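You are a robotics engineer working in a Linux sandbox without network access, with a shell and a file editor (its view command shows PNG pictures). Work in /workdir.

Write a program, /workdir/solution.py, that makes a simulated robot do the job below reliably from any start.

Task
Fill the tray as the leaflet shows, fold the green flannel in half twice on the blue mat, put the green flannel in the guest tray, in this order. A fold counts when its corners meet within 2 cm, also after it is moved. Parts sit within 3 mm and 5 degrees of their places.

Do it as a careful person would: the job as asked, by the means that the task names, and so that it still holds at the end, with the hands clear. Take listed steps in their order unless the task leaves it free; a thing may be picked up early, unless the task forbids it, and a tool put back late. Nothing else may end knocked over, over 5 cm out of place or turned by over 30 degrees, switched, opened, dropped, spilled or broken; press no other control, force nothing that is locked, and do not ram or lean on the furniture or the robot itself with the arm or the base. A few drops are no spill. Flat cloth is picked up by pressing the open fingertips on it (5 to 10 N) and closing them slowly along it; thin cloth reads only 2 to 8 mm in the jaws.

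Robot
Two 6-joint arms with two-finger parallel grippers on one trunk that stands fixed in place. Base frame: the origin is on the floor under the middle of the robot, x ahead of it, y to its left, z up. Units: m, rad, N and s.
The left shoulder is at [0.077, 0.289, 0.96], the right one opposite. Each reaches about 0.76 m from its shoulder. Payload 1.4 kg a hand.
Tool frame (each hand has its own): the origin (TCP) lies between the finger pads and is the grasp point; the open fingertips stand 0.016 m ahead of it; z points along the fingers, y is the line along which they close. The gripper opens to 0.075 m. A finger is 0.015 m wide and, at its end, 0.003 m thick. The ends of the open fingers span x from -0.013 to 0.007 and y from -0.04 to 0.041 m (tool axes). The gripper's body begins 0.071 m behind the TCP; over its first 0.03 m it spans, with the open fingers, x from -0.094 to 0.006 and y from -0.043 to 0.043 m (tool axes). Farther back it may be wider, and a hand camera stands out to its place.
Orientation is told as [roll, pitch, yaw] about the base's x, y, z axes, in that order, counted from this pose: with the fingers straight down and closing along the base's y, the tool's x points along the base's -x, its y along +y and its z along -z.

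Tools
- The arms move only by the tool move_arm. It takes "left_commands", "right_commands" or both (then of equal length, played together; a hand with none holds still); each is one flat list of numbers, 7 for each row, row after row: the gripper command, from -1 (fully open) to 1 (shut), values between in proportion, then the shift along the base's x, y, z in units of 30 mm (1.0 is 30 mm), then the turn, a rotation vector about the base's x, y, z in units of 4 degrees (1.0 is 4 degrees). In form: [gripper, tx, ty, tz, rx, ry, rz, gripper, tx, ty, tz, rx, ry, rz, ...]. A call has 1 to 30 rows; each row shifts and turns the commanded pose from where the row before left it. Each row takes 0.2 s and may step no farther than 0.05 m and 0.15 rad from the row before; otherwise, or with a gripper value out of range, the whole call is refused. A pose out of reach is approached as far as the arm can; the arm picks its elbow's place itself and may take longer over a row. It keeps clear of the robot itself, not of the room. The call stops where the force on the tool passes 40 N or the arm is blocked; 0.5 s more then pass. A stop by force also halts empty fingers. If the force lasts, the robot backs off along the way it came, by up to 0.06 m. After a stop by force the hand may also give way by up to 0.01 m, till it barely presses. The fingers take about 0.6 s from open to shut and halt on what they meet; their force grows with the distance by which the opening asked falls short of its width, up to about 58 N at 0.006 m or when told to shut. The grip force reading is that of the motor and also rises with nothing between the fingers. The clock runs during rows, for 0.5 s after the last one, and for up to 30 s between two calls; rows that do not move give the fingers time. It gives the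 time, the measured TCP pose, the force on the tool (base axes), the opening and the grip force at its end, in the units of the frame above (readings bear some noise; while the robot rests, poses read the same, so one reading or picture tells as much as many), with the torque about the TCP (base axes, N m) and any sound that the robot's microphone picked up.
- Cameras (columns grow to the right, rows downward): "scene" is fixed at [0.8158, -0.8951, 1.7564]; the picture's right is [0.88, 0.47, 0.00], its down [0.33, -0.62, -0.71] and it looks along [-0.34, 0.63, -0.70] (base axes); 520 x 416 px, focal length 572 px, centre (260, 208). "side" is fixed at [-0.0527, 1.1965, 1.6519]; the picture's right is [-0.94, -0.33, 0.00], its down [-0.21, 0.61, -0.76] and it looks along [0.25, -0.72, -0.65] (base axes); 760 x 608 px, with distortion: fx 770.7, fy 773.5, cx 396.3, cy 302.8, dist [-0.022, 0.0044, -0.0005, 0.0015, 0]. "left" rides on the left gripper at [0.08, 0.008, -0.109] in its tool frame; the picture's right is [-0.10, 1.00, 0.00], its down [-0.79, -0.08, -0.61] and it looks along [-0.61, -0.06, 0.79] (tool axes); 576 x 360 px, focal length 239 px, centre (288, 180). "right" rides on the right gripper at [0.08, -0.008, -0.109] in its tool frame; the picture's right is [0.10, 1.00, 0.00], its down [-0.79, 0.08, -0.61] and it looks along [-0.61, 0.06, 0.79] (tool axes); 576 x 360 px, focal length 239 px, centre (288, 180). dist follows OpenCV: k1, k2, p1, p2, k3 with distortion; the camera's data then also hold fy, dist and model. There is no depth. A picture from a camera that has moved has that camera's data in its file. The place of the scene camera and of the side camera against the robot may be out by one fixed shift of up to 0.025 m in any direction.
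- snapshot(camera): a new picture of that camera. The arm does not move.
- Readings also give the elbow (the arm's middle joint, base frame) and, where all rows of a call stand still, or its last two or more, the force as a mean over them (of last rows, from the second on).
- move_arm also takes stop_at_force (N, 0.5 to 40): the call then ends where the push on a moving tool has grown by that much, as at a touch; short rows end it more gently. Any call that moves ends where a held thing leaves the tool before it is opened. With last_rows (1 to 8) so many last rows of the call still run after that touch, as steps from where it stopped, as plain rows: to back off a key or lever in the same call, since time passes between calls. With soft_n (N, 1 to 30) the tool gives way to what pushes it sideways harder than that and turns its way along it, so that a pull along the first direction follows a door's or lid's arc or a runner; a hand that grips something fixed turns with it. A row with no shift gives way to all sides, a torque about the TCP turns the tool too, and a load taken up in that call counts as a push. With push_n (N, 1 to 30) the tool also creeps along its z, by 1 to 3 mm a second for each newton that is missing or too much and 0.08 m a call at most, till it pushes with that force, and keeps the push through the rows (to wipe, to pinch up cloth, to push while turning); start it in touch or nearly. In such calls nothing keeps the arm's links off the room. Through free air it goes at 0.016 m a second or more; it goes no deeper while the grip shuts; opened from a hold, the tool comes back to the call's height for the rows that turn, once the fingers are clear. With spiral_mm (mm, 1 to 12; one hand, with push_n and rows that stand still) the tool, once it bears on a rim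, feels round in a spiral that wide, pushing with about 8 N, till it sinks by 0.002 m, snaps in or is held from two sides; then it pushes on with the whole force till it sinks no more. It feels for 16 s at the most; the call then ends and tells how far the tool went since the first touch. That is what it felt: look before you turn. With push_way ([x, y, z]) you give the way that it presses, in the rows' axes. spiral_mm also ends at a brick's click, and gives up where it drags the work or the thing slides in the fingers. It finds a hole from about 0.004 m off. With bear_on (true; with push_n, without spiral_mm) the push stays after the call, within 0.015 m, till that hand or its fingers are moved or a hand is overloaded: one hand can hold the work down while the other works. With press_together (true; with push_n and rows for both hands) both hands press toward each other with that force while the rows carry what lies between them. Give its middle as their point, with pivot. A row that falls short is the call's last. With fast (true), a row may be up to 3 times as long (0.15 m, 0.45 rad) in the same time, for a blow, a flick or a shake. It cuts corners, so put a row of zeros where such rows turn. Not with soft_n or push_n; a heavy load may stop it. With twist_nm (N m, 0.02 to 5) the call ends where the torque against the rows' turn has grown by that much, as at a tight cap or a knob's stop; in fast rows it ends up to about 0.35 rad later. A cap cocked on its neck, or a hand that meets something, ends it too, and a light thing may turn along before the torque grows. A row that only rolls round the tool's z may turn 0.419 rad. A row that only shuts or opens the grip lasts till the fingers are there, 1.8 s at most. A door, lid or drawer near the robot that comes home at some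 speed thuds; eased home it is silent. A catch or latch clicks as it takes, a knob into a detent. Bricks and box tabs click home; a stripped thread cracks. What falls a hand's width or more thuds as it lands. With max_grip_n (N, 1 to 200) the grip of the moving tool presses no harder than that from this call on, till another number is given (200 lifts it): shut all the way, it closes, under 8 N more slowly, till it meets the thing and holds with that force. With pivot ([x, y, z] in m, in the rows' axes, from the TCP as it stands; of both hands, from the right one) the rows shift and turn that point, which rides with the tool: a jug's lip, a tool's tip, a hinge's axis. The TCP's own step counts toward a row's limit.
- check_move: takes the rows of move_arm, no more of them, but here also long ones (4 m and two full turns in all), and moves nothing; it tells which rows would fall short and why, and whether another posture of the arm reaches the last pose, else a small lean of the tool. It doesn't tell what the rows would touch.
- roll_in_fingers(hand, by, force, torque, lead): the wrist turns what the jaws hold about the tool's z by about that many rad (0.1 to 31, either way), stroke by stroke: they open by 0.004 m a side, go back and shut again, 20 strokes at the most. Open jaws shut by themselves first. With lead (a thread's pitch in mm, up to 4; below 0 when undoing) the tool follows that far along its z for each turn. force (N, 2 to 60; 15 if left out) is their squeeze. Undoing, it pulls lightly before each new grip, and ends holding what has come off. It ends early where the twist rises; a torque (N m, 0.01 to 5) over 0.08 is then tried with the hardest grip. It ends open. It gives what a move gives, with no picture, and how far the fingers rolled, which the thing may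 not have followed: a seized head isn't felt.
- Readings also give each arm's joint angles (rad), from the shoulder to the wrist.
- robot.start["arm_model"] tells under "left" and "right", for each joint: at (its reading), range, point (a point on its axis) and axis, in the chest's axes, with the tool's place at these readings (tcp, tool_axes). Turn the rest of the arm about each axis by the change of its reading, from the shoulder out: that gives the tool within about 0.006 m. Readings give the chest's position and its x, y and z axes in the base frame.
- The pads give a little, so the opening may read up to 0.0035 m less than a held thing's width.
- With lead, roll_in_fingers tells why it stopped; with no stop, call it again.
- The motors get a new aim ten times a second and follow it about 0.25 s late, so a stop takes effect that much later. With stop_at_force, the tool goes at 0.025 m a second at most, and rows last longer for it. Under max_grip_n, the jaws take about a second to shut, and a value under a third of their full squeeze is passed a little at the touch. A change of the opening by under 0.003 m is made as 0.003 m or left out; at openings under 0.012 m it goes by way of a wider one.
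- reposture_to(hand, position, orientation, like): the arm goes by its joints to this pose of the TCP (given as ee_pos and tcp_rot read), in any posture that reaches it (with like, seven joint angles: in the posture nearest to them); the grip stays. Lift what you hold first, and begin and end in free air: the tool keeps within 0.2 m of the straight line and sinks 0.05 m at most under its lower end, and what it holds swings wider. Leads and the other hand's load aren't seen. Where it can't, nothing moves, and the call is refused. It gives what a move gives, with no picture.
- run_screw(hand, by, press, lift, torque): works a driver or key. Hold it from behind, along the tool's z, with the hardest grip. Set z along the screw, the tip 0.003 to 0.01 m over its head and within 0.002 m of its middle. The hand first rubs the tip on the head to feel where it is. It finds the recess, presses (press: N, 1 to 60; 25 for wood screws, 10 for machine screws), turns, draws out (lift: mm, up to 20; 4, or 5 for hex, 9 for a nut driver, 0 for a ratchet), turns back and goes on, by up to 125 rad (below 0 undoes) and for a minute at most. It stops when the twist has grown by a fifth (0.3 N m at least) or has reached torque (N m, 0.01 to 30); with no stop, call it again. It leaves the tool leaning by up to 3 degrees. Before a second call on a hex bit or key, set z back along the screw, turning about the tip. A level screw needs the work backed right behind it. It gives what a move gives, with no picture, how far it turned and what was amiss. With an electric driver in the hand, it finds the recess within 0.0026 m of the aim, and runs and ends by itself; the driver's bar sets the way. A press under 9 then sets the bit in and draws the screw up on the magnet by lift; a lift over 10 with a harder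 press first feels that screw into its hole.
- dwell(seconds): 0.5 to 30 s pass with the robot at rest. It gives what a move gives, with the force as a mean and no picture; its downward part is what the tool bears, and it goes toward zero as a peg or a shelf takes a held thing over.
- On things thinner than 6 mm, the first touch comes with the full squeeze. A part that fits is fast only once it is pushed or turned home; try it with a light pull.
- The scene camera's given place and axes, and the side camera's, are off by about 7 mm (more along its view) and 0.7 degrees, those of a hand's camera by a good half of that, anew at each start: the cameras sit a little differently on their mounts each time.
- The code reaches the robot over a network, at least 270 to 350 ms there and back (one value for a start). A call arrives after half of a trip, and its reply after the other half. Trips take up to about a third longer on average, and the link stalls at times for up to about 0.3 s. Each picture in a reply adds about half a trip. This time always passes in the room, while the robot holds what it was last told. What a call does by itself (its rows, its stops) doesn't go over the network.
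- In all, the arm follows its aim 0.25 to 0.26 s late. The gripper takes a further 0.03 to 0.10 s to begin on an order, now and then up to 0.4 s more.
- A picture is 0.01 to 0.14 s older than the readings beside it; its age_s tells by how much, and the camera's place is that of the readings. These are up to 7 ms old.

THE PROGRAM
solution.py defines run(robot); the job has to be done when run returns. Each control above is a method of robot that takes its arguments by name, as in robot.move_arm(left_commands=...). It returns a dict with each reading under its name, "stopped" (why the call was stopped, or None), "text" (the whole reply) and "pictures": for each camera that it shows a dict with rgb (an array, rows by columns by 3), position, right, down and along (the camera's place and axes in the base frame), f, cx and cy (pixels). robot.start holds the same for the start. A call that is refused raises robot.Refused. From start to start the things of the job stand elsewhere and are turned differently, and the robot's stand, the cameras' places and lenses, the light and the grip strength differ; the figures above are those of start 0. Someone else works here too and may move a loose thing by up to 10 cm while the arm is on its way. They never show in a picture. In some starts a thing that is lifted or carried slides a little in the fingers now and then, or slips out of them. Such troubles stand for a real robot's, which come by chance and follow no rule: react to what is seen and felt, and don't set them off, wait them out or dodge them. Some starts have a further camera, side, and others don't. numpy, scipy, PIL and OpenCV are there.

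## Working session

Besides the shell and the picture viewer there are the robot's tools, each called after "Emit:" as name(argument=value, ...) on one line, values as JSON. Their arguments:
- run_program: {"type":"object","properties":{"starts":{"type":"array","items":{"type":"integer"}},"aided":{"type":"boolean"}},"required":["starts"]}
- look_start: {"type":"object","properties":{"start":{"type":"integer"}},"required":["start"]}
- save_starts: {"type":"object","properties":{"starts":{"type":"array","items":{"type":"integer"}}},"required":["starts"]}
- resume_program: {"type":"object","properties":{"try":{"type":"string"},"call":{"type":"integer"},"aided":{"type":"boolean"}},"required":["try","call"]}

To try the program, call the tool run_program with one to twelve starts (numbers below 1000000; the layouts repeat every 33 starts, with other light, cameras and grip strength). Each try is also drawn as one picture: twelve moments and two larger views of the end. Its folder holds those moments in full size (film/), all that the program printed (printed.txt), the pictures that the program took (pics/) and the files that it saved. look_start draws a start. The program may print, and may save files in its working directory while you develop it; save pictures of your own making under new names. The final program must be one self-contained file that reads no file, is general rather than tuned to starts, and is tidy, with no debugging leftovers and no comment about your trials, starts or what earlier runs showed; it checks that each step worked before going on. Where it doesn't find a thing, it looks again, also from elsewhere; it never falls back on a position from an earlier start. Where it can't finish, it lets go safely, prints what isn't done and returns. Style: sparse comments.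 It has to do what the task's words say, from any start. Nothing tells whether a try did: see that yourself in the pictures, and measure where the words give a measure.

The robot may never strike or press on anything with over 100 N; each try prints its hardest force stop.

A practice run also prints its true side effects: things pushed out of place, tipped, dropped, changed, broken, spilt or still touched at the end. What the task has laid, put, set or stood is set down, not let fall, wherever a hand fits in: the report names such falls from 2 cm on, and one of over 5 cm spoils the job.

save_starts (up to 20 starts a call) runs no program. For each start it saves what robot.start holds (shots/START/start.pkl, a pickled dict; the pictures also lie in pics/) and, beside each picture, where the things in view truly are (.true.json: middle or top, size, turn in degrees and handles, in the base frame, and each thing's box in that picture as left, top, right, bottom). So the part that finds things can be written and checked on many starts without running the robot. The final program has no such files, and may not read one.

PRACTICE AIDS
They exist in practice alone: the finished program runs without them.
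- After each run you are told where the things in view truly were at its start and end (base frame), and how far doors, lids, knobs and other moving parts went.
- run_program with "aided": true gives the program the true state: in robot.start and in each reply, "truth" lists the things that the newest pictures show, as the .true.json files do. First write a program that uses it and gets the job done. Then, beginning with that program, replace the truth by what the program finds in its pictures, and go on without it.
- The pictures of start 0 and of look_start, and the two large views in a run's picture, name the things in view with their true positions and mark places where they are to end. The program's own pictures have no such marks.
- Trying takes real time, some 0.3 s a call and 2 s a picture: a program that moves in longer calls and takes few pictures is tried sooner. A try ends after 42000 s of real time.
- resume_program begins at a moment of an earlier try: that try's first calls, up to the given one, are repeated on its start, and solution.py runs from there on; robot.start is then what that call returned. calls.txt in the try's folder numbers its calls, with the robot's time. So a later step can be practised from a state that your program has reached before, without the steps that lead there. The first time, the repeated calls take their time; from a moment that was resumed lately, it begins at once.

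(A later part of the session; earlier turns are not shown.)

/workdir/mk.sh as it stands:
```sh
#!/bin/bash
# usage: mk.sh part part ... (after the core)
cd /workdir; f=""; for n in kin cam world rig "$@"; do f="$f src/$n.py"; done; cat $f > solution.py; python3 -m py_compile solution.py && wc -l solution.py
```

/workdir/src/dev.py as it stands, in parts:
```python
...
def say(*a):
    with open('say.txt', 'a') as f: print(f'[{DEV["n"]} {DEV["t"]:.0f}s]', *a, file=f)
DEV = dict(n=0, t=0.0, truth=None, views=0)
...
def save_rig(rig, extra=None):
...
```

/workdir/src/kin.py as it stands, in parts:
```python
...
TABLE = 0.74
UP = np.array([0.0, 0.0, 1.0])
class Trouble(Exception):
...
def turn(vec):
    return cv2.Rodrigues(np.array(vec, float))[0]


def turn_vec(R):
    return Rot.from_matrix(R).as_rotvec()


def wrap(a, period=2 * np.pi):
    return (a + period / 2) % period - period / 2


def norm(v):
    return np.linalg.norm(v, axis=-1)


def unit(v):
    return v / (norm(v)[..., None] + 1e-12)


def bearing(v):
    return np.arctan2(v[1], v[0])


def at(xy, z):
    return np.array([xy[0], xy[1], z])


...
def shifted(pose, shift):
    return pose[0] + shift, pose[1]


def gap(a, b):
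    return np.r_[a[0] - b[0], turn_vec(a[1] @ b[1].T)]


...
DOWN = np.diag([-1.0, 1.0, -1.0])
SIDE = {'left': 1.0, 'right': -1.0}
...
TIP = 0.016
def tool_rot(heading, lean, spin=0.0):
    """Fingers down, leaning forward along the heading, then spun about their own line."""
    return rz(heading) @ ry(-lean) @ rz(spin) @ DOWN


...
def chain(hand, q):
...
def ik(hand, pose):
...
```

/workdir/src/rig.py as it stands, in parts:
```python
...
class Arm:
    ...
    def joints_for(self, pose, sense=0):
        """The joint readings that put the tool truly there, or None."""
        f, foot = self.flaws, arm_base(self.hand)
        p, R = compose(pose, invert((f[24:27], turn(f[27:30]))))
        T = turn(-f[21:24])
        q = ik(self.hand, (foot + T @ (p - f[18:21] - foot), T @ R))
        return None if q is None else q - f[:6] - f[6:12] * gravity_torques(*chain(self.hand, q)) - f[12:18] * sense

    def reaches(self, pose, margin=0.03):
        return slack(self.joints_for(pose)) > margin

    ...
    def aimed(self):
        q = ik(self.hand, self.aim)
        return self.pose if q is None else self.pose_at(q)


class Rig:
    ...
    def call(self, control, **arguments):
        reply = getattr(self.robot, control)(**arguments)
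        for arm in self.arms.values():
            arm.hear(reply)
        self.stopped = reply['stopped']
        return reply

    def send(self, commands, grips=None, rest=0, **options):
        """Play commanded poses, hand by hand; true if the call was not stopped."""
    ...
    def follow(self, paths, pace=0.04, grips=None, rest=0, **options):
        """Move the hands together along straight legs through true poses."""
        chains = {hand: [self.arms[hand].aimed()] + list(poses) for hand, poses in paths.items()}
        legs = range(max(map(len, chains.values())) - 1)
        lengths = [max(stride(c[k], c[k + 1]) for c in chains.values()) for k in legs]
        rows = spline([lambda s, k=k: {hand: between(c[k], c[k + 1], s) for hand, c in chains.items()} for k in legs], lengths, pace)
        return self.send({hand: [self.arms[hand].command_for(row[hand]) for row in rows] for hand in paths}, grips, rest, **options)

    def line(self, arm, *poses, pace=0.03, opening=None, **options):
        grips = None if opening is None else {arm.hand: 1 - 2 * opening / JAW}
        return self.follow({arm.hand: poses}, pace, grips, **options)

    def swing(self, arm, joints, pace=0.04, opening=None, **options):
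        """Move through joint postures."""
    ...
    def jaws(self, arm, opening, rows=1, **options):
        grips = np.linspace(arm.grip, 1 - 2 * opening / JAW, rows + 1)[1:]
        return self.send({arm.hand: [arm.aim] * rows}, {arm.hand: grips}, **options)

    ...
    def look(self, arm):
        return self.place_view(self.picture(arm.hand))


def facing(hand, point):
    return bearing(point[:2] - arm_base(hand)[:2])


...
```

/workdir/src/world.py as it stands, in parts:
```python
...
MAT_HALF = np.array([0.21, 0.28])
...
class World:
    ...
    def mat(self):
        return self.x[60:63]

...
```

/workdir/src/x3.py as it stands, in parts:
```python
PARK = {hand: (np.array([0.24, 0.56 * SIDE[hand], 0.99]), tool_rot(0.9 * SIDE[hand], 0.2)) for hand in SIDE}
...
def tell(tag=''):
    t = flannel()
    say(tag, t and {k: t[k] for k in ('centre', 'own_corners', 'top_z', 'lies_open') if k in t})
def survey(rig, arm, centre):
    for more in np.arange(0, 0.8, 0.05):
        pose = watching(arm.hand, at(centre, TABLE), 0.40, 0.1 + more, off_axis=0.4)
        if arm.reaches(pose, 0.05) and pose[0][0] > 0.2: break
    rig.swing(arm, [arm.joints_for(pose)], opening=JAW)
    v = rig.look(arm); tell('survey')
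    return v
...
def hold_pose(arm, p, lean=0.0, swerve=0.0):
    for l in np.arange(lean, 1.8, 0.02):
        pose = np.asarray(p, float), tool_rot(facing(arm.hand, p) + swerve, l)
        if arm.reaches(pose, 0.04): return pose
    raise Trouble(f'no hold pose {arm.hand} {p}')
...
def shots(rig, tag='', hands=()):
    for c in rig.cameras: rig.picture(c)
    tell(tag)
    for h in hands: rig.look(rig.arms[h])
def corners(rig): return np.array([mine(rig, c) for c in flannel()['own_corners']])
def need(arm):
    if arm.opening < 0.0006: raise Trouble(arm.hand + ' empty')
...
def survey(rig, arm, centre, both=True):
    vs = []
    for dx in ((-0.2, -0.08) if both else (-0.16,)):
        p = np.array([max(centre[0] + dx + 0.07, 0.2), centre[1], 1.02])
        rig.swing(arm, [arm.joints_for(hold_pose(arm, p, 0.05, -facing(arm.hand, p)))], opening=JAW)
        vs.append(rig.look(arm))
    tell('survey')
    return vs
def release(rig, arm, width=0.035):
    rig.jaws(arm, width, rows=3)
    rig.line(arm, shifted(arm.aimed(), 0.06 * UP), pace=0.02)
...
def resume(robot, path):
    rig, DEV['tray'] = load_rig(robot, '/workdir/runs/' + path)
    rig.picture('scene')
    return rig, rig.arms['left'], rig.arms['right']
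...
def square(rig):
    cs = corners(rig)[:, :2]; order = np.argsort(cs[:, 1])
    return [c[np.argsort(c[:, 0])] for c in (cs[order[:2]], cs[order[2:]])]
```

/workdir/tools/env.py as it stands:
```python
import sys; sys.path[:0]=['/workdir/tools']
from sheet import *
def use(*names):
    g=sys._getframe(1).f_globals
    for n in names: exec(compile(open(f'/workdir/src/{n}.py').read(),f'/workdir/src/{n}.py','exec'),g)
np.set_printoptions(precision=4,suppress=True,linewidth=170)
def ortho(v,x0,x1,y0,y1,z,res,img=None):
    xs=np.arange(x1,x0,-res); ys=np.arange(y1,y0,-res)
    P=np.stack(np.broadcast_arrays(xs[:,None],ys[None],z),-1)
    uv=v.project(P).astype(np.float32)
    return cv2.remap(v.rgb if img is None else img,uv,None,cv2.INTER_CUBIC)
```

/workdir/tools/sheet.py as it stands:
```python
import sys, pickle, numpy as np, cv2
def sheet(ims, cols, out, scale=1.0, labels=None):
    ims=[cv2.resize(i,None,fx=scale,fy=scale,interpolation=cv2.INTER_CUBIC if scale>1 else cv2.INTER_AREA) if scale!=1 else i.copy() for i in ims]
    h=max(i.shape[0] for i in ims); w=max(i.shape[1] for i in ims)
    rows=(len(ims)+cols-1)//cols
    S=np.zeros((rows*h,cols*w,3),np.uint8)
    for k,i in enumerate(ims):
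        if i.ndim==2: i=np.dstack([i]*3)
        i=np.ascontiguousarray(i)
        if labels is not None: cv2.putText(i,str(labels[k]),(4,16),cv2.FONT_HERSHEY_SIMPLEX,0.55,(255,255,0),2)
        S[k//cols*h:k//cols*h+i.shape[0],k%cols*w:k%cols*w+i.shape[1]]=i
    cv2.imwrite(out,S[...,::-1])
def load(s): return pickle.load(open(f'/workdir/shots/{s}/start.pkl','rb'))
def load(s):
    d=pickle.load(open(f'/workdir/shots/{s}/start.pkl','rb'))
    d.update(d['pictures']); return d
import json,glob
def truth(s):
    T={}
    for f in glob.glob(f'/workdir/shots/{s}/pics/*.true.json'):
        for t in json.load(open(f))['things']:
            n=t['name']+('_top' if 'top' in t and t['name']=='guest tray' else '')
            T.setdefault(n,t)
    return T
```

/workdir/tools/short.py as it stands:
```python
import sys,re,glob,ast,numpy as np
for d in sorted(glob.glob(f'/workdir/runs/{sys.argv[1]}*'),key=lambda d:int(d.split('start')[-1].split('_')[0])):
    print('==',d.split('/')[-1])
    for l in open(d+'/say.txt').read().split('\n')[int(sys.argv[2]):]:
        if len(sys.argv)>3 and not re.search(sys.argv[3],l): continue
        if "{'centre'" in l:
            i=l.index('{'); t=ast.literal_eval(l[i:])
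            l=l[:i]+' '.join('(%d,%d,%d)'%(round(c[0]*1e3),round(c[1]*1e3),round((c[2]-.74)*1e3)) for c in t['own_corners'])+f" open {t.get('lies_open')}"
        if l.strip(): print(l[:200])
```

```bash
cd /workdir && cat src/rig.py src/dev.py
```

```text
# ---------------------------------------------------------------- room to move

def box_distance(points, pose, half):
    d = np.abs((points - pose[0]) @ pose[1]) - half
    return norm(np.maximum(d, 0)) + np.minimum(d.max(-1), 0)


def hand_balls(hand, opening):
    """The hand as balls (x, y, z, radius) in the tool's frame."""
    balls = []
    for z in (0.016, 0.012, 0.007, 0.0, -0.008, -0.016, -0.025, -0.033, -0.04, -0.048, -0.06, -0.07):
        far, thick = (np.interp(-z, -FINGER[:, 0], FINGER[:, k]) for k in (1, 2))
        for x in np.linspace(far, FINGER_NEAR, 2 + int(-far / 0.009)):
            balls += [(x, side * (opening / 2 + y), z, 0.0) for side in (-1, 1) for y in (0, thick)]
    balls += [(x, y, z, 0.008) for x in np.linspace(-0.087, -0.002, 6) for y in np.linspace(-0.04, 0.04, 6) for z in (-0.066, -0.082)]
    balls += [(-0.044, 0, z, 0.035) for z in (-0.11, -0.14, -0.17)]
    balls += [(x, 0.006 * SIDE[hand], -0.117, 0.01) for x in (0.0, 0.015, 0.03, 0.045, 0.06)]
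    return np.array(balls + [(0.085, 0.008 * SIDE[hand], -0.117, 0.024)])


PLATE = (np.array([0.0375, 0.0, 0.87]), np.eye(3)), np.array([0.1175, 0.42, 0.027])


def robot_distance(points):
    d = box_distance(points, *PLATE) - 0.008
    for hand in SIDE:
        d = np.minimum(d, norm(points - arm_base(hand) + [0, 0, 0.02]) - 0.07)
    return d


def tray_distance(points, tray):
    local = (points - at(tray, TABLE)) @ rz(tray[2])
    xy, z = local[..., :2], local[..., 2]
    d = box_distance(local, (np.zeros(3), np.eye(3)), np.r_[TRAY_HALF, TRAY_HIGH])
    return np.maximum(d, np.minimum(BAY_HALF - np.abs(xy - BAY).max(-1), z - BAY_FLOOR))


# ---------------------------------------------------------------- the robot

def spline(waypoints, lengths, pace):
    """Rows along a chain of legs, gentle at both ends; a leg is a function of its share."""
    ends = np.cumsum(lengths)
    total = max(ends[-1], 1e-6)
    count = max(2, int(np.ceil(total / pace + min(2.0, total / pace * 2))))
    speed = np.minimum(np.minimum(np.arange(count) + 0.5, np.arange(count)[::-1] + 0.3) / 2, 1)
    out = []
    for s in np.cumsum(speed) / speed.sum() * total:
        k = min(np.searchsorted(ends, s), len(ends) - 1)
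        out.append(waypoints[k](1 - (ends[k] - s) / max(lengths[k], 1e-9)))
    return out


def stride(a, b):
    d = gap(a, b)
    return max(norm(d[:3]), 0.3 * norm(d[3:]))


class Arm:
    STICK = np.array([0.003, 0.008, 0.007, 0.005, 0.005, 0.004])

    def __init__(self, hand, reading):
        self.hand = hand
        self.flaws = FLAW_MEAN
        self.sense = np.zeros(6)
        self.q = None
        self.hear(reading)
        self.aim = self.read
        self.grip = 1 - 2 * min(self.opening / JAW, 1)
        self.given_mount = compose(invert(self.read), View(reading['pictures'][hand]).given)
        self.mount, self.mounts_read = self.given_mount, 1

    def hear(self, reading):
        get = lambda name: np.array(reading[f'{self.hand}_{name}'], float)
        q = np.delete(get('joint angles'), 2)
        if self.q is not None:
            self.sense = np.clip(self.sense + (q - self.q) / 0.003 * (np.abs(q - self.q) > 0.0025), -1, 1)
        self.q = q
        self.read = get('ee_pos'), Rot.from_euler('xyz', get('tcp_rot')).as_matrix() @ DOWN
        self.opening, self.force = float(get('opening')), get('contact_force')

    @property
    def pose(self):
        return flawed(self.hand, self.flaws, self.read, self.q, self.sense)[0]

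    def pose_at(self, q):
        return flawed(self.hand, self.flaws, fk(self.hand, q), q, np.zeros(6))[0]

    def joints_for(self, pose, sense=0):
        """The joint readings that put the tool truly there, or None."""
        f, foot = self.flaws, arm_base(self.hand)
        p, R = compose(pose, invert((f[24:27], turn(f[27:30]))))
        T = turn(-f[21:24])
        q = ik(self.hand, (foot + T @ (p - f[18:21] - foot), T @ R))
        return None if q is None else q - f[:6] - f[6:12] * gravity_torques(*chain(self.hand, q)) - f[12:18] * sense

    def reaches(self, pose, margin=0.03):
        return slack(self.joints_for(pose)) > margin

    def command_for(self, pose):
        q = self.joints_for(pose)
        if slack(q) < -0.02:
            raise Trouble(f'the {self.hand} arm does not reach there')
        return fk(self.hand, q)

    def aimed(self):
        q = ik(self.hand, self.aim)
        return self.pose if q is None else self.pose_at(q)


class Rig:
    def __init__(self, robot):
        self.robot = robot
        self.arms = {hand: Arm(hand, robot.start) for hand in SIDE}
        self.cameras = [name for name in ('scene', 'side') if name in robot.start['pictures']]
        self.world = None
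        self.stopped = None

    def call(self, control, **arguments):
        reply = getattr(self.robot, control)(**arguments)
        for arm in self.arms.values():
            arm.hear(reply)
        self.stopped = reply['stopped']
        return reply

    def send(self, commands, grips=None, rest=0, **options):
        """Play commanded poses, hand by hand; true if the call was not stopped."""
        count = max(len(poses) for poses in commands.values()) + rest
        rows = {}
        for hand, poses in commands.items():
            arm = self.arms[hand]
            poses = [arm.aim] + list(poses)
            poses += poses[-1:] * (count + 1 - len(poses))
            grip = np.broadcast_to((grips or {}).get(hand, arm.grip), count)
            steps = np.array([gap(b, a) for a, b in zip(poses, poses[1:])]) / np.repeat([0.03, np.radians(4)], 3)
            rows[hand] = np.c_[grip, steps]
            arm.aim, arm.grip = poses[-1], float(grip[-1])
        for k in range(0, count, 30):
            reply = self.call('move_arm', **{f'{hand}_commands': r[k:k + 30].ravel().tolist() for hand, r in rows.items()}, **options)
            lost = self.stopped or 'out of reach' in reply['text']
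            if lost or 'push_n' in options:
                for hand in rows:
                    self.arms[hand].aim = self.arms[hand].read
            if lost:
                return False
        return True

    def follow(self, paths, pace=0.04, grips=None, rest=0, **options):
        """Move the hands together along straight legs through true poses."""
        chains = {hand: [self.arms[hand].aimed()] + list(poses) for hand, poses in paths.items()}
        legs = range(max(map(len, chains.values())) - 1)
        lengths = [max(stride(c[k], c[k + 1]) for c in chains.values()) for k in legs]
        rows = spline([lambda s, k=k: {hand: between(c[k], c[k + 1], s) for hand, c in chains.items()} for k in legs], lengths, pace)
        return self.send({hand: [self.arms[hand].command_for(row[hand]) for row in rows] for hand in paths}, grips, rest, **options)

    def line(self, arm, *poses, pace=0.03, opening=None, **options):
        grips = None if opening is None else {arm.hand: 1 - 2 * opening / JAW}
        return self.follow({arm.hand: poses}, pace, grips, **options)

    def swing(self, arm, joints, pace=0.04, opening=None, **options):
        """Move through joint postures."""
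        start = ik(arm.hand, arm.aim)
        qs = [arm.q if start is None else start] + list(joints)
        dense = [a + (b - a) * s for a, b in zip(qs, qs[1:]) for s in np.linspace(0, 1, 8, endpoint=False)] + qs[-1:]
        poses = [fk(arm.hand, q) for q in dense]
        legs = [lambda s, a=a, b=b: fk(arm.hand, a + (b - a) * s) for a, b in zip(dense, dense[1:])]
        rows = spline(legs, [stride(a, b) for a, b in zip(poses, poses[1:])], pace)
        done = self.send({arm.hand: rows}, None if opening is None else {arm.hand: 1 - 2 * opening / JAW}, **options)
        if done and len(rows) > 4:
            arm.aim = between(arm.aim, arm.read, 0.15)
        return done

    def jaws(self, arm, opening, rows=1, **options):
        grips = np.linspace(arm.grip, 1 - 2 * opening / JAW, rows + 1)[1:]
        return self.send({arm.hand: [arm.aim] * rows}, {arm.hand: grips}, **options)

    def settle(self, arm, pose, within=0.0007, tries=6, weights=(1, 1, 1)):
        """Work the joints against their friction till the tool rests at this pose."""
        extra = np.zeros(6)
        for _ in range(tries):
            miss = gap(pose, arm.pose)
            if norm(miss[:3] * weights) < within and norm(miss[3:]) < 0.015:
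                return True
            now, aimed = ik(arm.hand, arm.read), ik(arm.hand, arm.aim)
            wanted = ik(arm.hand, nudged(arm.read, miss))
            if now is None or aimed is None or wanted is None:
                return False
            error = wanted - now
            way = np.clip(error / np.array([0.001, 0.0015, 0.002, 0.003, 0.004, 0.008]), -1, 1)
            way *= np.abs(way) > 0.6
            held = aimed - now
            lead = np.where(way > 0, np.maximum(held, 0.8 * Arm.STICK), np.where(way < 0, np.minimum(held, -0.8 * Arm.STICK), held))
            goal = fk(arm.hand, now + lead + 0.9 * error * (way != 0))
            if not self.send({arm.hand: [between(arm.aim, goal, 0.6), goal]}):
                return False
        return norm(gap(pose, arm.pose)[:3] * weights) < within

    def picture(self, camera):
        view = View(self.robot.snapshot(camera=camera)['pictures'][camera])
        if camera in self.arms:
            arm = self.arms[camera]
            arm.mounts_read += 1
            arm.given_mount = between(arm.given_mount, compose(invert(arm.read), view.given), 1 / arm.mounts_read)
            view.hand, view.opening = camera, arm.opening
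            view.state = compose(view.given, invert(arm.given_mount)), arm.q, arm.sense
        return view

    def place_view(self, view):
        arm = self.arms[view.hand]
        view.mount = arm.mount
        view.mask_gripper(arm.mount, view.opening)
        view.tray_met = self.world.sight(view)
        view.tool = compose(view.pose, invert(arm.mount))
        for arm in self.arms.values():
            arm.flaws = self.world.flaws(arm.hand)
        return view

    def look(self, arm):
        return self.place_view(self.picture(arm.hand))


def facing(hand, point):
    return bearing(point[:2] - arm_base(hand)[:2])


def watching(hand, target, distance, lean, spin=0.0, swerve=0.0, off_axis=0.33):
    """The tool pose whose camera sees the target from that far, in the clear part of its picture."""
    R = tool_rot(facing(hand, target) + swerve, lean, spin)
    return target - R @ (np.array([0.08, 0, -0.109]) + distance * np.array([-np.sin(off_axis), 0, np.cos(off_axis)])), R


# ---- development hooks
import pickle, time, traceback, atexit
np.set_printoptions(precision=4, suppress=True, linewidth=170)
LOG = []
def say(*a):
    with open('say.txt', 'a') as f: print(f'[{DEV["n"]} {DEV["t"]:.0f}s]', *a, file=f)
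DEV = dict(n=0, t=0.0, truth=None, views=0)
_call, _picture, _place = Rig.call, Rig.picture, Rig.place_view
def call_(self, control, **kw):
    r = _call(self, control, **kw); DEV['n'] += 1; DEV['t'] = r['t']; DEV['text'] = r['text']
    if r['stopped'] or 'out of reach' in r['text']:
        say('STOP', r['stopped'], [l for l in r['text'].split('\n') if 'reach' in l])
    return r
class Spy:
    def __init__(s, robot): s.r = robot; s.start = robot.start; s.Refused = robot.Refused; DEV['truth'] = robot.start.get('truth')
    def __getattr__(s, n): return getattr(s.r, n)
    def snapshot(s, camera):
        r = s.r.snapshot(camera=camera); DEV['n'] += 1; DEV['truth'] = r.get('truth'); return r
def picture_(self, camera):
    v = _picture(self, camera); v.n = DEV['n']; v.truth = DEV['truth']; v.camera = camera
    if camera not in self.arms: keep(v)
    return v
def keep(v):
    d = {k: w for k, w in v.__dict__.items() if k not in ('colour', 'light', 'blue', 'rgb', 'free')}
    d['png'] = cv2.imencode('.png', v.rgb)[1]
    with open('views.pkl', 'ab') as f: pickle.dump(d, f)
def place_(self, v):
    _place(self, v); v.world = (self.world.tray.copy(), self.world.mat.copy()); keep(v); return v
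Rig.call, Rig.picture, Rig.place_view = call_, picture_, place_
def true_of(name):
    return next((t for t in DEV['truth'] or [] if t['name'] == name and 'centre' in t), None)
_run = run
def run(robot):
    t = time.process_time()
    try: _run(Spy(robot))
    except Exception:
        say(traceback.format_exc())
    say('cpu', time.process_time() - t)

def save_rig(rig, extra=None):
    robot, rig.robot = rig.robot, None
    def plain(o):
        if isinstance(o, (Rig, Arm, World, View)): return ('@', type(o).__name__, {k: plain(v) for k, v in o.__dict__.items()})
        if isinstance(o, dict): return {k: plain(v) for k, v in o.items()}
        if isinstance(o, list): return [plain(v) for v in o]
        return o
    pickle.dump((plain(rig), extra, DEV['n']), open(f'rig_{DEV["n"]}.pkl', 'wb'))
    rig.robot = robot
def load_rig(robot, path):
    def rich(o):
        if isinstance(o, tuple) and len(o) == 3 and isinstance(o[0], str) and o[0] == '@':
            x = object.__new__(globals()[o[1]]); x.__dict__.update({k: rich(v) for k, v in o[2].items()}); return x
        if isinstance(o, dict): return {k: rich(v) for k, v in o.items()}
        if isinstance(o, list): return [rich(v) for v in o]
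        return o
    rig, extra, DEV['n'] = pickle.load(open(path, 'rb'))
    rig = rich(rig); rig.robot = robot
    return rig, extra
def mine(rig, p):
    """true point -> my frame"""
    t = DEV['tray']
    return np.asarray(p, float) + at(rig.world.tray[:2] - t[:2], 0)
```

```bash
cd /workdir && cat src/x3.py; cat src/x7.py; cat vw.py short.py env.py sheet.py
```

```text
PARK = {hand: (np.array([0.24, 0.56 * SIDE[hand], 0.99]), tool_rot(0.9 * SIDE[hand], 0.2)) for hand in SIDE}

def begin(robot, hands=('left', 'right')):
    rig = Rig(robot)
    for hand, arm in rig.arms.items():
        rig.swing(arm, [ik(hand, PARK[hand])], opening=JAW)
    views = [rig.picture(c) for c in rig.cameras]
    say([(t['name'], list(t)) for t in robot.start.get('truth') or [] if 'tray' in t['name'] or 'mat' in t['name']])
    for t in robot.start.get('truth') or []:
        if t['name'] == 'blue mat': DEV['tray'] = np.array(t.get('top', t.get('centre'))) - [0.025, 0.425, 0]
    DEV.setdefault('tray', None)
    scans = [(scan_table(v, False, (0.45, 0.0), (0.25, 0.3)), scan_table(v, True, (0.47, 0.35), (0.25, 0.4))) for v in views]
    (tray, a), (mat, b) = max(scans, key=lambda s: s[0][1] + s[1][1])
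    say('scan', tray, mat, a, b)
    rig.world = World(tray, mat)
    for hand in hands:
        arm = rig.arms[hand]
        for k, (off, dist, lean, spin, swerve) in enumerate([((0.0, 0.06), 0.36, 0.15, 0, 0), ((0.03, 0.0), 0.3, 0.2, 0.9, -0.3), ((0.0, 0.05), 0.3, 0.2, -0.9, 0.3), ((0.06, 0.0), 0.27, 0.55, 0, 0)]):
            for more in np.arange(0, 0.6, 0.1):
                pose = watching(hand, at(rig.world.tray[:2] + off, TABLE + 0.02), dist, lean + more, spin, swerve)
                pose[0][2] = max(pose[0][2], 0.9)
                if arm.reaches(pose, 0.08): break
            rig.swing(arm, [arm.joints_for(pose)], rest=1)
            v = rig.picture(hand)
            if k == 0:
                arm.mount = fit_mount([v, View(robot.start['pictures'][hand])], arm.given_mount)
            before = arm.pose
            rig.place_view(v)
            say(hand, v.tray_met, len(rig.world.sightings), gap(v.tool, before) * 1000, rig.world.tray, rig.world.mat)
        if len(hands) > 1: rig.swing(arm, [ik(hand, PARK[hand])])
    return rig

def flannel():
    t = true_of('green flannel')
    return t
def tell(tag=''):
    t = flannel()
    say(tag, t and {k: t[k] for k in ('centre', 'own_corners', 'top_z', 'lies_open') if k in t})
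def survey(rig, arm, centre):
    for more in np.arange(0, 0.8, 0.05):
        pose = watching(arm.hand, at(centre, TABLE), 0.40, 0.1 + more, off_axis=0.4)
        if arm.reaches(pose, 0.05) and pose[0][0] > 0.2: break
    rig.swing(arm, [arm.joints_for(pose)], opening=JAW)
    v = rig.look(arm); tell('survey')
    return v
def grasp_pose(arm, xy, closing, z):
    best = None
    for lean in np.arange(0, 0.8, 0.05):
        for flip in (0, np.pi):
            heading = closing + np.pi / 2 + flip
            if abs(wrap(heading - facing(arm.hand, at(xy, 0)))) > 1.75: continue
            R = tool_rot(heading, lean)
            p = at(xy, z) - R[:, 2] * TIP
            if arm.reaches((p, R), 0.05) and arm.reaches((p + 0.06 * UP, R), 0.05): return p, R
def pinch(rig, arm, xy, closing, width=0.03, push=6, swing=True, pics=False):
    pose = grasp_pose(arm, xy, closing, TABLE + 0.004)
    if pose is None: raise Trouble('no grasp pose')
    above = shifted(pose, 0.05 * UP)
    if swing: rig.swing(arm, [arm.joints_for(shifted(pose, 0.06 * UP))], opening=width)
    rig.line(arm, above, pose, pace=0.02, opening=width)
    z0, f0 = arm.pose[0][2] + TIP * arm.pose[1][2, 2] - TABLE, arm.force
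    rig.send({arm.hand: [arm.aim] * 5}, push_n=push, push_way=[0, 0, -1])
    z1, f1 = arm.pose[0][2] + TIP * arm.pose[1][2, 2] - TABLE, arm.force
    if pics: rig.look(arm)
    if not rig.jaws(arm, 0, rows=min(8, int(width / 0.005)), push_n=push, push_way=[0, 0, -1]): rig.jaws(arm, 0)
    z2, f2 = arm.pose[0][2] + TIP * arm.pose[1][2, 2] - TABLE, arm.force
    if pics: rig.look(arm)
    say('pinch', arm.hand, 'lean', np.arccos(-pose[1][2, 2]).round(2), 'z', np.round([z0 * 1000, z1 * 1000, z2 * 1000], 1), 'f', f0[2], f1[2], f2[2], 'open', arm.opening, 'miss', (arm.pose[0] - pose[0])[:2] * 1000)
    return pose

def hold_pose(arm, p, lean=0.0, swerve=0.0):
    for l in np.arange(lean, 1.8, 0.02):
        pose = np.asarray(p, float), tool_rot(facing(arm.hand, p) + swerve, l)
        if arm.reaches(pose, 0.04): return pose
    raise Trouble(f'no hold pose {arm.hand} {p}')
def glide(rig, points, leans, pace=0.03, n=6, **kw):
    paths = {}
    for hand, pts in points.items():
        arm = rig.arms[hand]; pts = [arm.aimed()[0]] + [np.asarray(p, float) for p in pts]
        R = arm.aimed()[1]; l0 = np.arccos(-R[2, 2])
        ls = [l0] + list(np.broadcast_to(leans[hand], len(pts) - 1))
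        path = []
        for a, b, la, lb in zip(pts, pts[1:], ls, ls[1:]):
            for s in np.arange(1, n + 1) / n:
                path.append(hold_pose(arm, a + (b - a) * s, la + (lb - la) * s))
        off = turn_vec(R @ hold_pose(arm, pts[0], l0)[1].T)
        paths[hand] = [(p, turn(off * max(0, 1 - (k + 1) / n)) @ Q) for k, (p, Q) in enumerate(path)]
    return rig.follow(paths, pace, **kw)
def shots(rig, tag='', hands=()):
    for c in rig.cameras: rig.picture(c)
    tell(tag)
    for h in hands: rig.look(rig.arms[h])
def corners(rig): return np.array([mine(rig, c) for c in flannel()['own_corners']])
def need(arm):
    if arm.opening < 0.0006: raise Trouble(arm.hand + ' empty')
def tipof(arm): return arm.pose[0] + TIP * arm.pose[1][:, 2]
def survey(rig, arm, centre, both=True):
    vs = []
    for dx in ((-0.2, -0.08) if both else (-0.16,)):
        p = np.array([max(centre[0] + dx + 0.07, 0.2), centre[1], 1.02])
        rig.swing(arm, [arm.joints_for(hold_pose(arm, p, 0.05, -facing(arm.hand, p)))], opening=JAW)
        vs.append(rig.look(arm))
    tell('survey')
    return vs
def release(rig, arm, width=0.035):
    rig.jaws(arm, width, rows=3)
    rig.line(arm, shifted(arm.aimed(), 0.06 * UP), pace=0.02)
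def two_hand_lay(rig, span, x_end, z_end):
    L, R = rig.arms['left'], rig.arms['right']
    x0, y0 = rig.world.mat[:2] - MAT_HALF
    y = y0 + 0.04
    xs = min(0.06 + np.sqrt(0.735 ** 2 - (y + 0.3) ** 2), x_end + 0.38)
    a, d = np.array([xs, y]), np.array([0.0, 1.0])
    glide(rig, {'left': [at(a + d * span, 1.06)], 'right': [at(a, 1.06)]}, {'left': [0.5], 'right': [0.8]}, rest=3)
    rig.picture('scene'); tell('taut'); say(L.opening, R.opening, L.force, R.force); need(L); need(R)
    depth = 1.06 - corners(rig)[:, 2].min()
    pts = [at(a, TABLE + depth + 0.012), at(a - [0.07, 0], TABLE + depth - 0.02), at([x_end + 0.03, y], z_end + 0.02), at([x_end, y], z_end)]
    glide(rig, {'left': [p + [0, span, 0] for p in pts], 'right': pts}, {'left': [0.4, 0.3, 0.1, 0.1], 'right': [0.7, 0.6, 0.4, 0.4]}, n=3)
    rig.picture('scene'); tell('laid')
def spread(rig):
    L, R = rig.arms['left'], rig.arms['right']
    x0, y0 = rig.world.mat[:2] - MAT_HALF
    c, centre = corners(rig)[3], mine(rig, flannel()['centre'])
    inward = unit((centre - c)[:2])
    pose = pinch(rig, L, c[:2] + 0.04 * inward, bearing(inward) + np.pi / 2, width=0.04); need(L)
    rig.line(L, shifted(pose, 0.08 * UP))
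    H = np.array([x0 + 0.04, y0 + 0.0])
    glide(rig, {'left': [at(H + [0.05, 0.1], 1.0), at(H, 1.21)]}, {'left': [0.6, 1.0]}, rest=3); need(L)
    rig.picture('scene'); tell('hang')
    cs = corners(rig); k = cs[:, 2].argmin(); tip = cs[k]
    length = norm(tipof(L) - tip); say('length', length, L.opening)
    d = unit(np.array([0.25, 1.0]))
    glide(rig, {'left': [at(H, TABLE + length + 0.02), at(H + d * 0.07, TABLE + length - 0.015), at(H + d * (length + 0.02), 0.82), at(H + d * (length + 0.05), 0.80)]}, {'left': [0.8, 0.7, 0.3, 0.3]}, n=3); need(L)
    rig.picture('scene'); tell('trailed')
    tip = corners(rig)[k]
    rig.swing(R, [R.joints_for(hold_pose(R, at(tip[:2] - 0.03 * d, 0.86), 0.6))])
    rig.look(R)
    way = unit((tip - arm_base('right'))[:2])
    pose = pinch(rig, R, tip[:2] + 0.022 * d - 0.012 * way, facing('right', tip) + np.pi / 2, pics=True); need(R)
    rig.line(R, shifted(pose, 0.04 * UP))
    two_hand_lay(rig, length - 0.04, x0 + 0.03, 0.785)
    release(rig, L)
    survey(rig, L, np.array([x0 + 0.25, y0 + 0.2]), False)
    cs = corners(rig); apex = cs[cs[:, 0].argmax()]
    lean = np.arccos(-grasp_pose(L, apex[:2], np.pi / 2, 0.745)[1][2, 2])
    pose = pinch(rig, L, apex[:2] - [0.022 + 0.025 * lean, 0], np.pi / 2, pics=True); need(L)
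    rig.line(L, shifted(pose, 0.05 * UP))
    two_hand_lay(rig, 0.26, max(x0 + 0.03, 0.23), 0.775)
    save_rig(rig, DEV['tray'])
    rig.send({h: [rig.arms[h].aim] * 3 for h in SIDE}, {h: 0.1 for h in SIDE})
    rig.follow({h: [shifted(rig.arms[h].aimed(), 0.08 * UP)] for h in SIDE})
    rig.swing(R, [R.joints_for(hold_pose(R, np.array([0.3, -0.1, 0.98]), 0.4)), ik('right', PARK['right'])])
    survey(rig, L, np.array([x0 + 0.18, y0 + 0.19]))
    save_rig(rig, DEV['tray'])
def arc(a, b, high, n=8, end=0.02):
    return [at(a[:2] + (b[:2] - a[:2]) * (1 - np.cos(t)) / 2, TABLE + 0.012 + TIP + high * np.sin(t) ** 0.8 + (end - 0.012) * t / np.pi) for t in np.arange(1, n + 1) * np.pi / n * 0.9999]
def carry_over(rig, arm, to, high, end=0.016, yaw=0.0):
    p0, R0 = arm.aimed()
    path = []
    pts = arc(p0, to, high, end=end)
    for k, p in enumerate(pts):
        for lean in np.arange(0, 0.9, 0.02):
            h = facing(arm.hand, p)
            R = rz(h) @ ry(-lean) @ rz(-h) @ rz(yaw * (k + 1) / len(pts)) @ R0
            pose = p - TIP * UP - TIP * R[:, 2], R
            if arm.reaches(pose, 0.04): break
        path.append(pose)
    rig.line(arm, *path, pace=0.025)
def resume(robot, path):
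    rig, DEV['tray'] = load_rig(robot, '/workdir/runs/' + path)
    rig.picture('scene')
    return rig, rig.arms['left'], rig.arms['right']
def drag(rig, arm, by, lift=0.012):
    p = arm.aimed()
    rig.line(arm, shifted(p, lift * UP), shifted(p, at(by, lift)), shifted(p, at(by, 0.004)), pace=0.02)
def square(rig):
    cs = corners(rig)[:, :2]; order = np.argsort(cs[:, 1])
    return [c[np.argsort(c[:, 0])] for c in (cs[order[:2]], cs[order[2:]])]

def run(robot):
    rig = begin(robot, ('left',))
    L = rig.arms['left']; log = []
    x0, y0 = rig.world.mat[:2] - MAT_HALF
    rig.swing(L, [L.joints_for(hold_pose(L, np.array([x0 + 0.1, y0 + 0.45, 0.95]), 0.1))], opening=0.05)
    def rec(tag, r): log.append((tag, L.aim, L.read, L.q, {k: v for k, v in r.items() if k.startswith('left') and k != 'left'}, L.pose))
    _c = rig.call
    last = {}
    def c(*a, **k):
        r = _c(*a, **k); last['r'] = r; return r
    rig.call = c
    for xy, lean, swerve in (((x0 + 0.04, y0 + 0.45), 0, 0), ((x0 + 0.15, y0 + 0.47), 0.0, 1.2), ((x0 + 0.25, y0 + 0.47), 0.45, 0), ((x0 + 0.32, y0 + 0.45), 0.7, 0), ((x0 + 0.2, y0 + 0.47), 0.4, 0.6)):
        Rt = tool_rot(facing('left', np.array(xy)) + swerve, lean); pose = at(xy, TABLE) - TIP * Rt[:, 2], Rt
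        if not L.reaches(shifted(pose, 0.04 * UP)): say('skip', xy); continue
        rig.line(L, shifted(L.aimed(), 0.03 * UP)); rig.line(L, shifted(pose, 0.04 * UP)); L.aim = L.aim
        for dz in (0.015, 0.008, 0.002, -0.003, -0.008, -0.013, -0.018, -0.024):
            if not rig.line(L, shifted(pose, dz * UP), pace=0.02, rest=2): break
            rec(dz, last['r']); say(dz, (L.pose[0] - pose[0]) * 1000, gap(L.pose, pose)[3:].round(3), L.force)
            if L.force[2] > 14: break
        rig.jaws(L, 0.02, 2); rec('closed', last['r']); say('closed', (L.pose[0] - pose[0]) * 1000, gap(L.pose, pose)[3:].round(3), L.force)
        rig.line(L, shifted(pose, 0.03 * UP), opening=0.05); rec('up', last['r'])
        say('up', (L.pose[0] - pose[0]) * 1000)
    pickle.dump(log, open('press.pkl', 'wb'))cat: vw.py: No such file or directory
cat: short.py: No such file or directory
cat: env.py: No such file or directory
cat: sheet.py: No such file or directory
```

```bash
cd /workdir/tools && ls && cat vw.py short.py env.py sheet.py c5.py; cat ../src/x6.py ../src/x5.py
```

```text
c1.py
c2.py
c3.py
c4.py
c5.py
env.py
k1.py
k2.py
kin0.py
sheet.py
short.py
t1.py
t10.py
t11.py
t12.py
t13.py
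t2.py
t3.py
t4.py
t5.py
t6.py
t7.py
t8.py
t9.py
vw.py
from env import *
use('kin','cam','world')
def views(run):
    out=[]
    with open((glob.glob(f'/workdir/runs/{run}/views.pkl') or glob.glob(f'/workdir/runs/{run}*/views.pkl'))[0],'rb') as f:
        while True:
            try: d=pickle.load(f)
            except EOFError: break
            v=object.__new__(View); v.__dict__.update(d); v.rgb=cv2.imdecode(d['png'],1)
            v.colour = v.rgb.astype(np.float32) + 4
            v.light = v.colour[..., 0] + v.colour[..., 1]
            v.blue = (v.colour[..., 2] - v.colour[..., 0]) / (1.5 * np.percentile(v.colour[::4, ::4], 75))
            v.free = np.ones(v.rgb.shape[:2], np.uint8)
            if hasattr(v,'mount'): v.mask_gripper(v.mount,v.opening)
            out.append(v)
    return out
if __name__=='__main__':
    V=views(sys.argv[1]); lo=int(sys.argv[2]) if len(sys.argv)>2 else 0
    hi=int(sys.argv[3]) if len(sys.argv)>3 else 10**6
    cams=sys.argv[4].split(',') if len(sys.argv)>4 else None
    V=[v for v in V if lo<=v.n<=hi and (cams is None or v.camera in cams)]
    ims=[cv2.resize(v.rgb,None,fx=520/v.rgb.shape[1],fy=520/v.rgb.shape[1],interpolation=cv2.INTER_AREA) for v in V]
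    sheet(ims,3,'/workdir/v/a.png',1,[f'{v.n} {v.camera}' for v in V]); print(len(V))
import sys,re,glob,ast,numpy as np
for d in sorted(glob.glob(f'/workdir/runs/{sys.argv[1]}*'),key=lambda d:int(d.split('start')[-1].split('_')[0])):
    print('==',d.split('/')[-1])
    for l in open(d+'/say.txt').read().split('\n')[int(sys.argv[2]):]:
        if len(sys.argv)>3 and not re.search(sys.argv[3],l): continue
        if "{'centre'" in l:
            i=l.index('{'); t=ast.literal_eval(l[i:])
            l=l[:i]+' '.join('(%d,%d,%d)'%(round(c[0]*1e3),round(c[1]*1e3),round((c[2]-.74)*1e3)) for c in t['own_corners'])+f" open {t.get('lies_open')}"
        if l.strip(): print(l[:200])
import sys; sys.path[:0]=['/workdir/tools']
from sheet import *
def use(*names):
    g=sys._getframe(1).f_globals
    for n in names: exec(compile(open(f'/workdir/src/{n}.py').read(),f'/workdir/src/{n}.py','exec'),g)
np.set_printoptions(precision=4,suppress=True,linewidth=170)
def ortho(v,x0,x1,y0,y1,z,res,img=None):
    xs=np.arange(x1,x0,-res); ys=np.arange(y1,y0,-res)
    P=np.stack(np.broadcast_arrays(xs[:,None],ys[None],z),-1)
    uv=v.project(P).astype(np.float32)
    return cv2.remap(v.rgb if img is None else img,uv,None,cv2.INTER_CUBIC)
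import sys, pickle, numpy as np, cv2
def sheet(ims, cols, out, scale=1.0, labels=None):
    ims=[cv2.resize(i,None,fx=scale,fy=scale,interpolation=cv2.INTER_CUBIC if scale>1 else cv2.INTER_AREA) if scale!=1 else i.copy() for i in ims]
    h=max(i.shape[0] for i in ims); w=max(i.shape[1] for i in ims)
    rows=(len(ims)+cols-1)//cols
    S=np.zeros((rows*h,cols*w,3),np.uint8)
    for k,i in enumerate(ims):
        if i.ndim==2: i=np.dstack([i]*3)
        i=np.ascontiguousarray(i)
        if labels is not None: cv2.putText(i,str(labels[k]),(4,16),cv2.FONT_HERSHEY_SIMPLEX,0.55,(255,255,0),2)
        S[k//cols*h:k//cols*h+i.shape[0],k%cols*w:k%cols*w+i.shape[1]]=i
    cv2.imwrite(out,S[...,::-1])
def load(s): return pickle.load(open(f'/workdir/shots/{s}/start.pkl','rb'))
def load(s):
    d=pickle.load(open(f'/workdir/shots/{s}/start.pkl','rb'))
    d.update(d['pictures']); return d
import json,glob
def truth(s):
    T={}
    for f in glob.glob(f'/workdir/shots/{s}/pics/*.true.json'):
        for t in json.load(open(f))['things']:
            n=t['name']+('_top' if 'top' in t and t['name']=='guest tray' else '')
            T.setdefault(n,t)
    return T
from vw import *
V=[v for v in views(sys.argv[1]) if v.camera in('left','right') and int(sys.argv[2])<=v.n<=int(sys.argv[3])]
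sheet([v.rgb[20:250,158:418] for v in V],6,'/workdir/v/a.png',1,[v.n for v in V])

def run(robot):
    rig, L, R = resume(robot, '011_start10/rig_68.pkl')
    for name, k in [(n, k) for n in 'abcd' for k in (2, 3, 1)]:
        cs = corners(rig)[:, :2]; c = cs[k]
        e1, e2 = unit(cs[(k + 1) % 4] - c), unit(cs[k - 1] - c); b = unit(e1 + e2)
        if name == 'a': xy, closing, w = c + 0.022 * b, bearing(b), 0.06
        if name == 'b': xy, closing, w = c + 0.018 * e1 + 0.012 * e2, bearing(e1), 0.055
        if name == 'c': xy, closing, w = c + 0.035 * b, bearing(b) + np.pi / 2, 0.075
        if name == 'd': xy, closing, w = c + 0.018 * e2 + 0.012 * e1, bearing(e2), 0.055
        pose = pinch(rig, L, xy, closing, w, swing=True)
        p = L.aimed()
        rig.line(L, shifted(p, 0.04 * UP)); rig.look(L)
        rel = (corners(rig)[k] - tipof(L))
        say(name, k, 'held', L.opening, 'corner rel tip (b, perp, z)', np.round([rel[:2] @ b * 1000, np.cross(b, rel[:2]) * 1000, rel[2] * 1000]))
        rig.line(L, shifted(pose, at(-0.008 * b, 0.008)), pace=0.02)
        release(rig, L, 0.05); rig.look(L)
        rel = corners(rig)[k] - at(c, 0.743)
        say('   after', np.round([rel[:2] @ b * 1000, np.cross(b, rel[:2]) * 1000, rel[2] * 1000]), flannel()['lies_open'])
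    survey(rig, L, np.array([0.42, 0.33]))
    save_rig(rig, DEV['tray'])

def run(robot):
    t0 = time.time()
    rig = begin(robot)
    L, R = rig.arms['left'], rig.arms['right']
    survey(rig, L, rig.world.mat[:2] + [0, -0.1], False)
    variant = int(round(flannel()['centre'][0] * 1000)) % 3
    spread(rig)
    say('real', time.time() - t0, 'variant', variant)
    if flannel()['lies_open'] < 0.8: return
    cs = corners(rig)[:, :2]; order = np.argsort(cs[:, 1])
    lo, hi = (c[np.argsort(c[:, 0])] for c in (cs[order[:2]], cs[order[2:]]))
    way = unit(lo.mean(0) - hi.mean(0)); side = unit(hi[1] - hi[0])
    if variant < 2:
        pinch(rig, L, hi.mean(0) + way * (0.012 if variant == 0 else 0.015), bearing(way) + variant * np.pi / 2, pics=True); need(L)
        carry_over(rig, L, lo.mean(0) - way * 0.012, 0.09)
        rig.picture('scene'); tell('carried')
        release(rig, L)
    else:
        pinch(rig, L, hi[1] + 0.016 * (way - side), bearing(way), pics=True); need(L)
        carry_over(rig, L, lo[1] - 0.016 * (way + side), 0.07)
        rig.picture('scene'); tell('carried')
        release(rig, L)
    survey(rig, L, cs.mean(0))
    say('real', time.time() - t0)
```

View /workdir/start0/pics/000_scene.png

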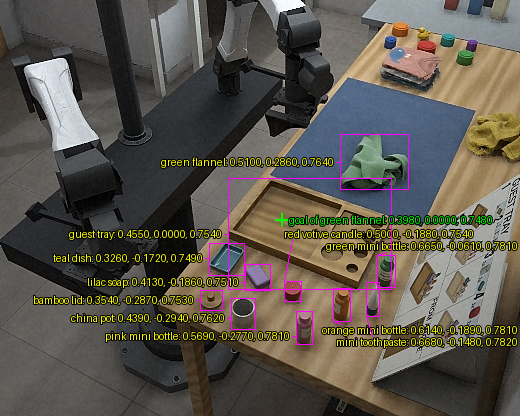

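View /workdir/start0/pics/000_side.png

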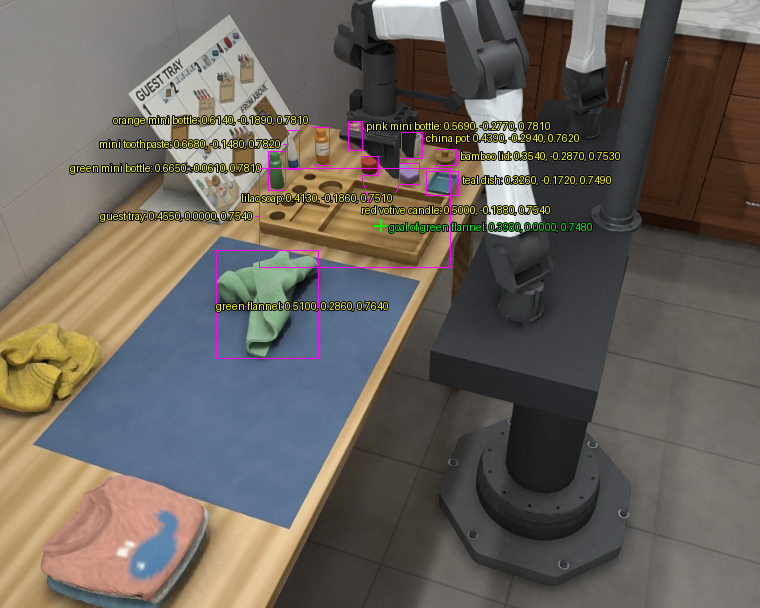

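```bash
cd /workdir && cat > src/y0.py <<'EOF'


JOINT_STIFFNESS = np.array([130.0, 78, 135, 24, 50, 20])
SHEET = 0.31

def tip_of(pose): return pose[0] + TIP * pose[1][:, 2]
def tip_pose(tip, R): return np.asarray(tip, float) - TIP * R[:, 2], R
def resync(rig, arm, pose):
    rig.call('reposture_to', hand=arm.hand, position=pose[0].tolist(), orientation=Rot.from_matrix(pose[1] @ DOWN).as_euler('xyz').tolist())
    arm.aim = pose
    say('resync', gap(arm.read, pose) * 1000)
def give(arm, pose):
    tool, points, axes = chain(arm.hand, arm.joints_for(pose))
    return (np.cross(axes, tip_of(tool) - points)[:, 2] ** 2 / JOINT_STIFFNESS).sum()
def pinch_pose(arm, xy, heading, z=TABLE):
    for lean in np.arange(0, 0.9, 0.04):
        pose = tip_pose(at(xy, z), tool_rot(heading, lean))
        if arm.reaches(pose, 0.05) and arm.reaches(shifted(pose, 0.03 * UP), 0.03): return pose
def hold(arm, tip, heading, lean=0.0, toward=None):
    way = facing(arm.hand, tip) if toward is None else toward
    for l in np.arange(lean, 1.8, 0.02):
        pose = tip_pose(tip, tool_rot(way, l, wrap(heading - way)))
        if arm.reaches(pose, 0.04): return pose
    raise Trouble(f'no hold pose {arm.hand} {tip}')
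def best_heading(arm, xy, closing):
    return min((wrap(closing + k * np.pi / 2) for k in (-1, 1)), key=lambda h: abs(wrap(h - facing(arm.hand, xy))))
def pinch2(rig, arm, xy, heading, width, force=7, top=0.005, pics=False, swing=True):
    pose = pinch_pose(arm, xy, heading, TABLE + top)
    if pose is None: raise Trouble('no pinch pose')
    if swing: rig.swing(arm, [arm.joints_for(hold(arm, at(xy, TABLE + 0.085), heading))], opening=width)
    near = shifted(pose, 0.014 * UP)
    rig.line(arm, shifted(pose, 0.03 * UP), near, pace=0.02, opening=width)
    miss = at((near[0] - arm.pose[0])[:2], 0)
    depth = 0.003 + force * give(arm, pose)
    f0 = arm.force
    rig.line(arm, shifted(pose, 0.7 * miss - depth * UP), pace=0.01, rest=1)
    t1, f1 = tip_of(arm.pose) - at(xy, TABLE), arm.force
    if pics: rig.look(arm)
    if not rig.jaws(arm, 0, rows=min(10, int(width / 0.005))): rig.jaws(arm, 0)
    t2, f2 = tip_of(arm.pose) - at(xy, TABLE), arm.force
    if pics: rig.look(arm)
    say('pinch', arm.hand, 'lean %.2f depth %.0f' % (np.arccos(-pose[1][2, 2]), depth * 1000), (t1 * 1000).round(), (t2 * 1000).round(), 'f', f0[2], f1[2], f2[2], 'open', arm.opening)
    return pose
def tips_path(rig, paths, headings, pace=0.03, step=0.03, **kw):
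    """paths: hand -> tip points"""
    chains = {h: np.array([tip_of(rig.arms[h].aimed())] + list(p)) for h, p in paths.items()}
    n = np.maximum(1, np.ceil(np.max([norm(np.diff(c, axis=0)) for c in chains.values()], 0) / step)).astype(int)
    out = {}
    for h, c in chains.items():
        arm = rig.arms[h]
        pts = [a + (b - a) * (k + 1) / m for a, b, m in zip(c, c[1:], n) for k in range(m)]
        R0 = arm.aimed()[1]
        h0 = headings[h] if np.ndim(headings[h]) == 0 else headings[h][0]
        hs = np.linspace(*(headings[h] if np.ndim(headings[h]) else (h0, h0)), len(pts) + 1)
        poses = [hold(arm, p, hh) for p, hh in zip(pts, hs[1:])]
        off = turn_vec(R0 @ hold(arm, c[0], h0)[1].T)
        out[h] = []
        for k, (p, pose) in enumerate(zip(pts, poses)):
            blend = tip_pose(p, turn(off * max(0, 1 - (k + 1) / 3)) @ pose[1])
            out[h].append(blend if arm.reaches(blend, 0.01) else pose)
    return rig.follow(out, pace, **kw)
def rel(rig, arm, k): return ((corners(rig)[k] - tip_of(arm.pose)) * 1000).round()
EOF
cat > src/y1.py <<'EOF'

def run(robot):
    rig, L, R = resume(robot, '011_start10/rig_68.pkl')
    resync(rig, R, PARK['right']); resync(rig, L, L.read)
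    x0, y0 = rig.world.mat[:2] - MAT_HALF
    say('mat corner', x0, y0); tell('start')
    for k in (2, 3, 1):
        cs = corners(rig)[:, :2]; c = cs[k]
        b = unit(unit(cs[(k + 1) % 4] - c) + unit(cs[k - 1] - c)); xy = c + 0.022 * b
        pose = pinch2(rig, L, xy, best_heading(L, xy, bearing(b)), 0.06)
        rig.line(L, shifted(pose, 0.035 * UP)); rig.look(L)
        say('held', L.opening, rel(rig, L, k))
        rig.line(L, shifted(pose, at(-0.008 * b, 0.006)), pace=0.02)
        release(rig, L, 0.05); rig.look(L); tell('after')
    survey(rig, L, np.array([0.42, 0.33]))
    save_rig(rig, DEV['tray'])
    lo, hi = square(rig)
    ids = [int(norm(corners(rig)[:, :2] - c).argmin()) for c in (lo[0], hi[0], lo[1], hi[1])]
    ex = unit(lo[1] - lo[0] + hi[1] - hi[0]); ey = np.array([-ex[1], ex[0]])
    head = bearing(ey)
    pl = pinch2(rig, L, hi[0] + 0.018 * ex - 0.012 * ey, head, 0.055, pics=True); rig.line(L, shifted(pl, 0.012 * UP))
    pr = pinch2(rig, R, lo[0] + 0.018 * ex + 0.012 * ey, head, 0.055, pics=True); rig.line(R, shifted(pr, 0.012 * UP))
    rig.look(R); say('held', L.opening, R.opening, rel(rig, L, ids[1]), rel(rig, R, ids[0])); need(L); need(R)
    span = norm(pl[0] - pr[0]) - 0.005
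    xa, ya = max(x0 + 0.03, 0.26), y0 + 0.04
    H = {'left': np.pi / 2, 'right': np.pi / 2}
    def both(*pts, **kw):
        return tips_path(rig, {'right': [[xa + x, ya, TABLE + z] for x, z in pts], 'left': [[xa + x, ya + span, TABLE + z] for x, z in pts]}, H, **kw)
    def status(tag):
        shots(rig, tag, ('left', 'right')); say('   ', L.opening, R.opening, L.force, R.force, rel(rig, L, ids[1]), rel(rig, R, ids[0]), 'tips', tip_of(L.pose), tip_of(R.pose))
    both((0.08, 0.12), (0.08, 0.31), (-0.03, 0.31), rest=4); status('hang')
    save_rig(rig, DEV['tray'])
    l = tip_of(R.pose)[2] - corners(rig)[:, 2].min(); say('l', l)
    both((-0.03, l + 0.008), (0.03, l - 0.015), (0.18, l - 0.16), pace=0.025); status('half')
    far = corners(rig)[ids[2:]]
    e = far[:, 0].mean() - xa
    both((e + 0.10, 0.085), (e + 0.055, 0.04), pace=0.02); status('over')
    tips_path(rig, {'right': [far[0] + [0.035, 0.012, 0.014]], 'left': [far[1] + [0.035, -0.012, 0.014]]}, H, pace=0.015); status('down')
    rig.send({h: [rig.arms[h].aim] * 4 for h in SIDE}, {h: np.linspace(1, -0.35, 5)[1:] for h in SIDE}); status('open')
    tips_path(rig, {h: [tip_of(rig.arms[h].aimed()) + 0.07 * UP] for h in SIDE}, H, pace=0.02); status('up')
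    rig.swing(R, [R.joints_for(hold_pose(R, np.array([0.3, -0.1, 0.98]), 0.4)), ik('right', PARK['right'])])
    survey(rig, L, np.array([xa + 0.1, ya + 0.15]))
    save_rig(rig, DEV['tray'])
EOF
./mk.sh x3 y0 y1 dev
```

```text
1179 solution.py
```

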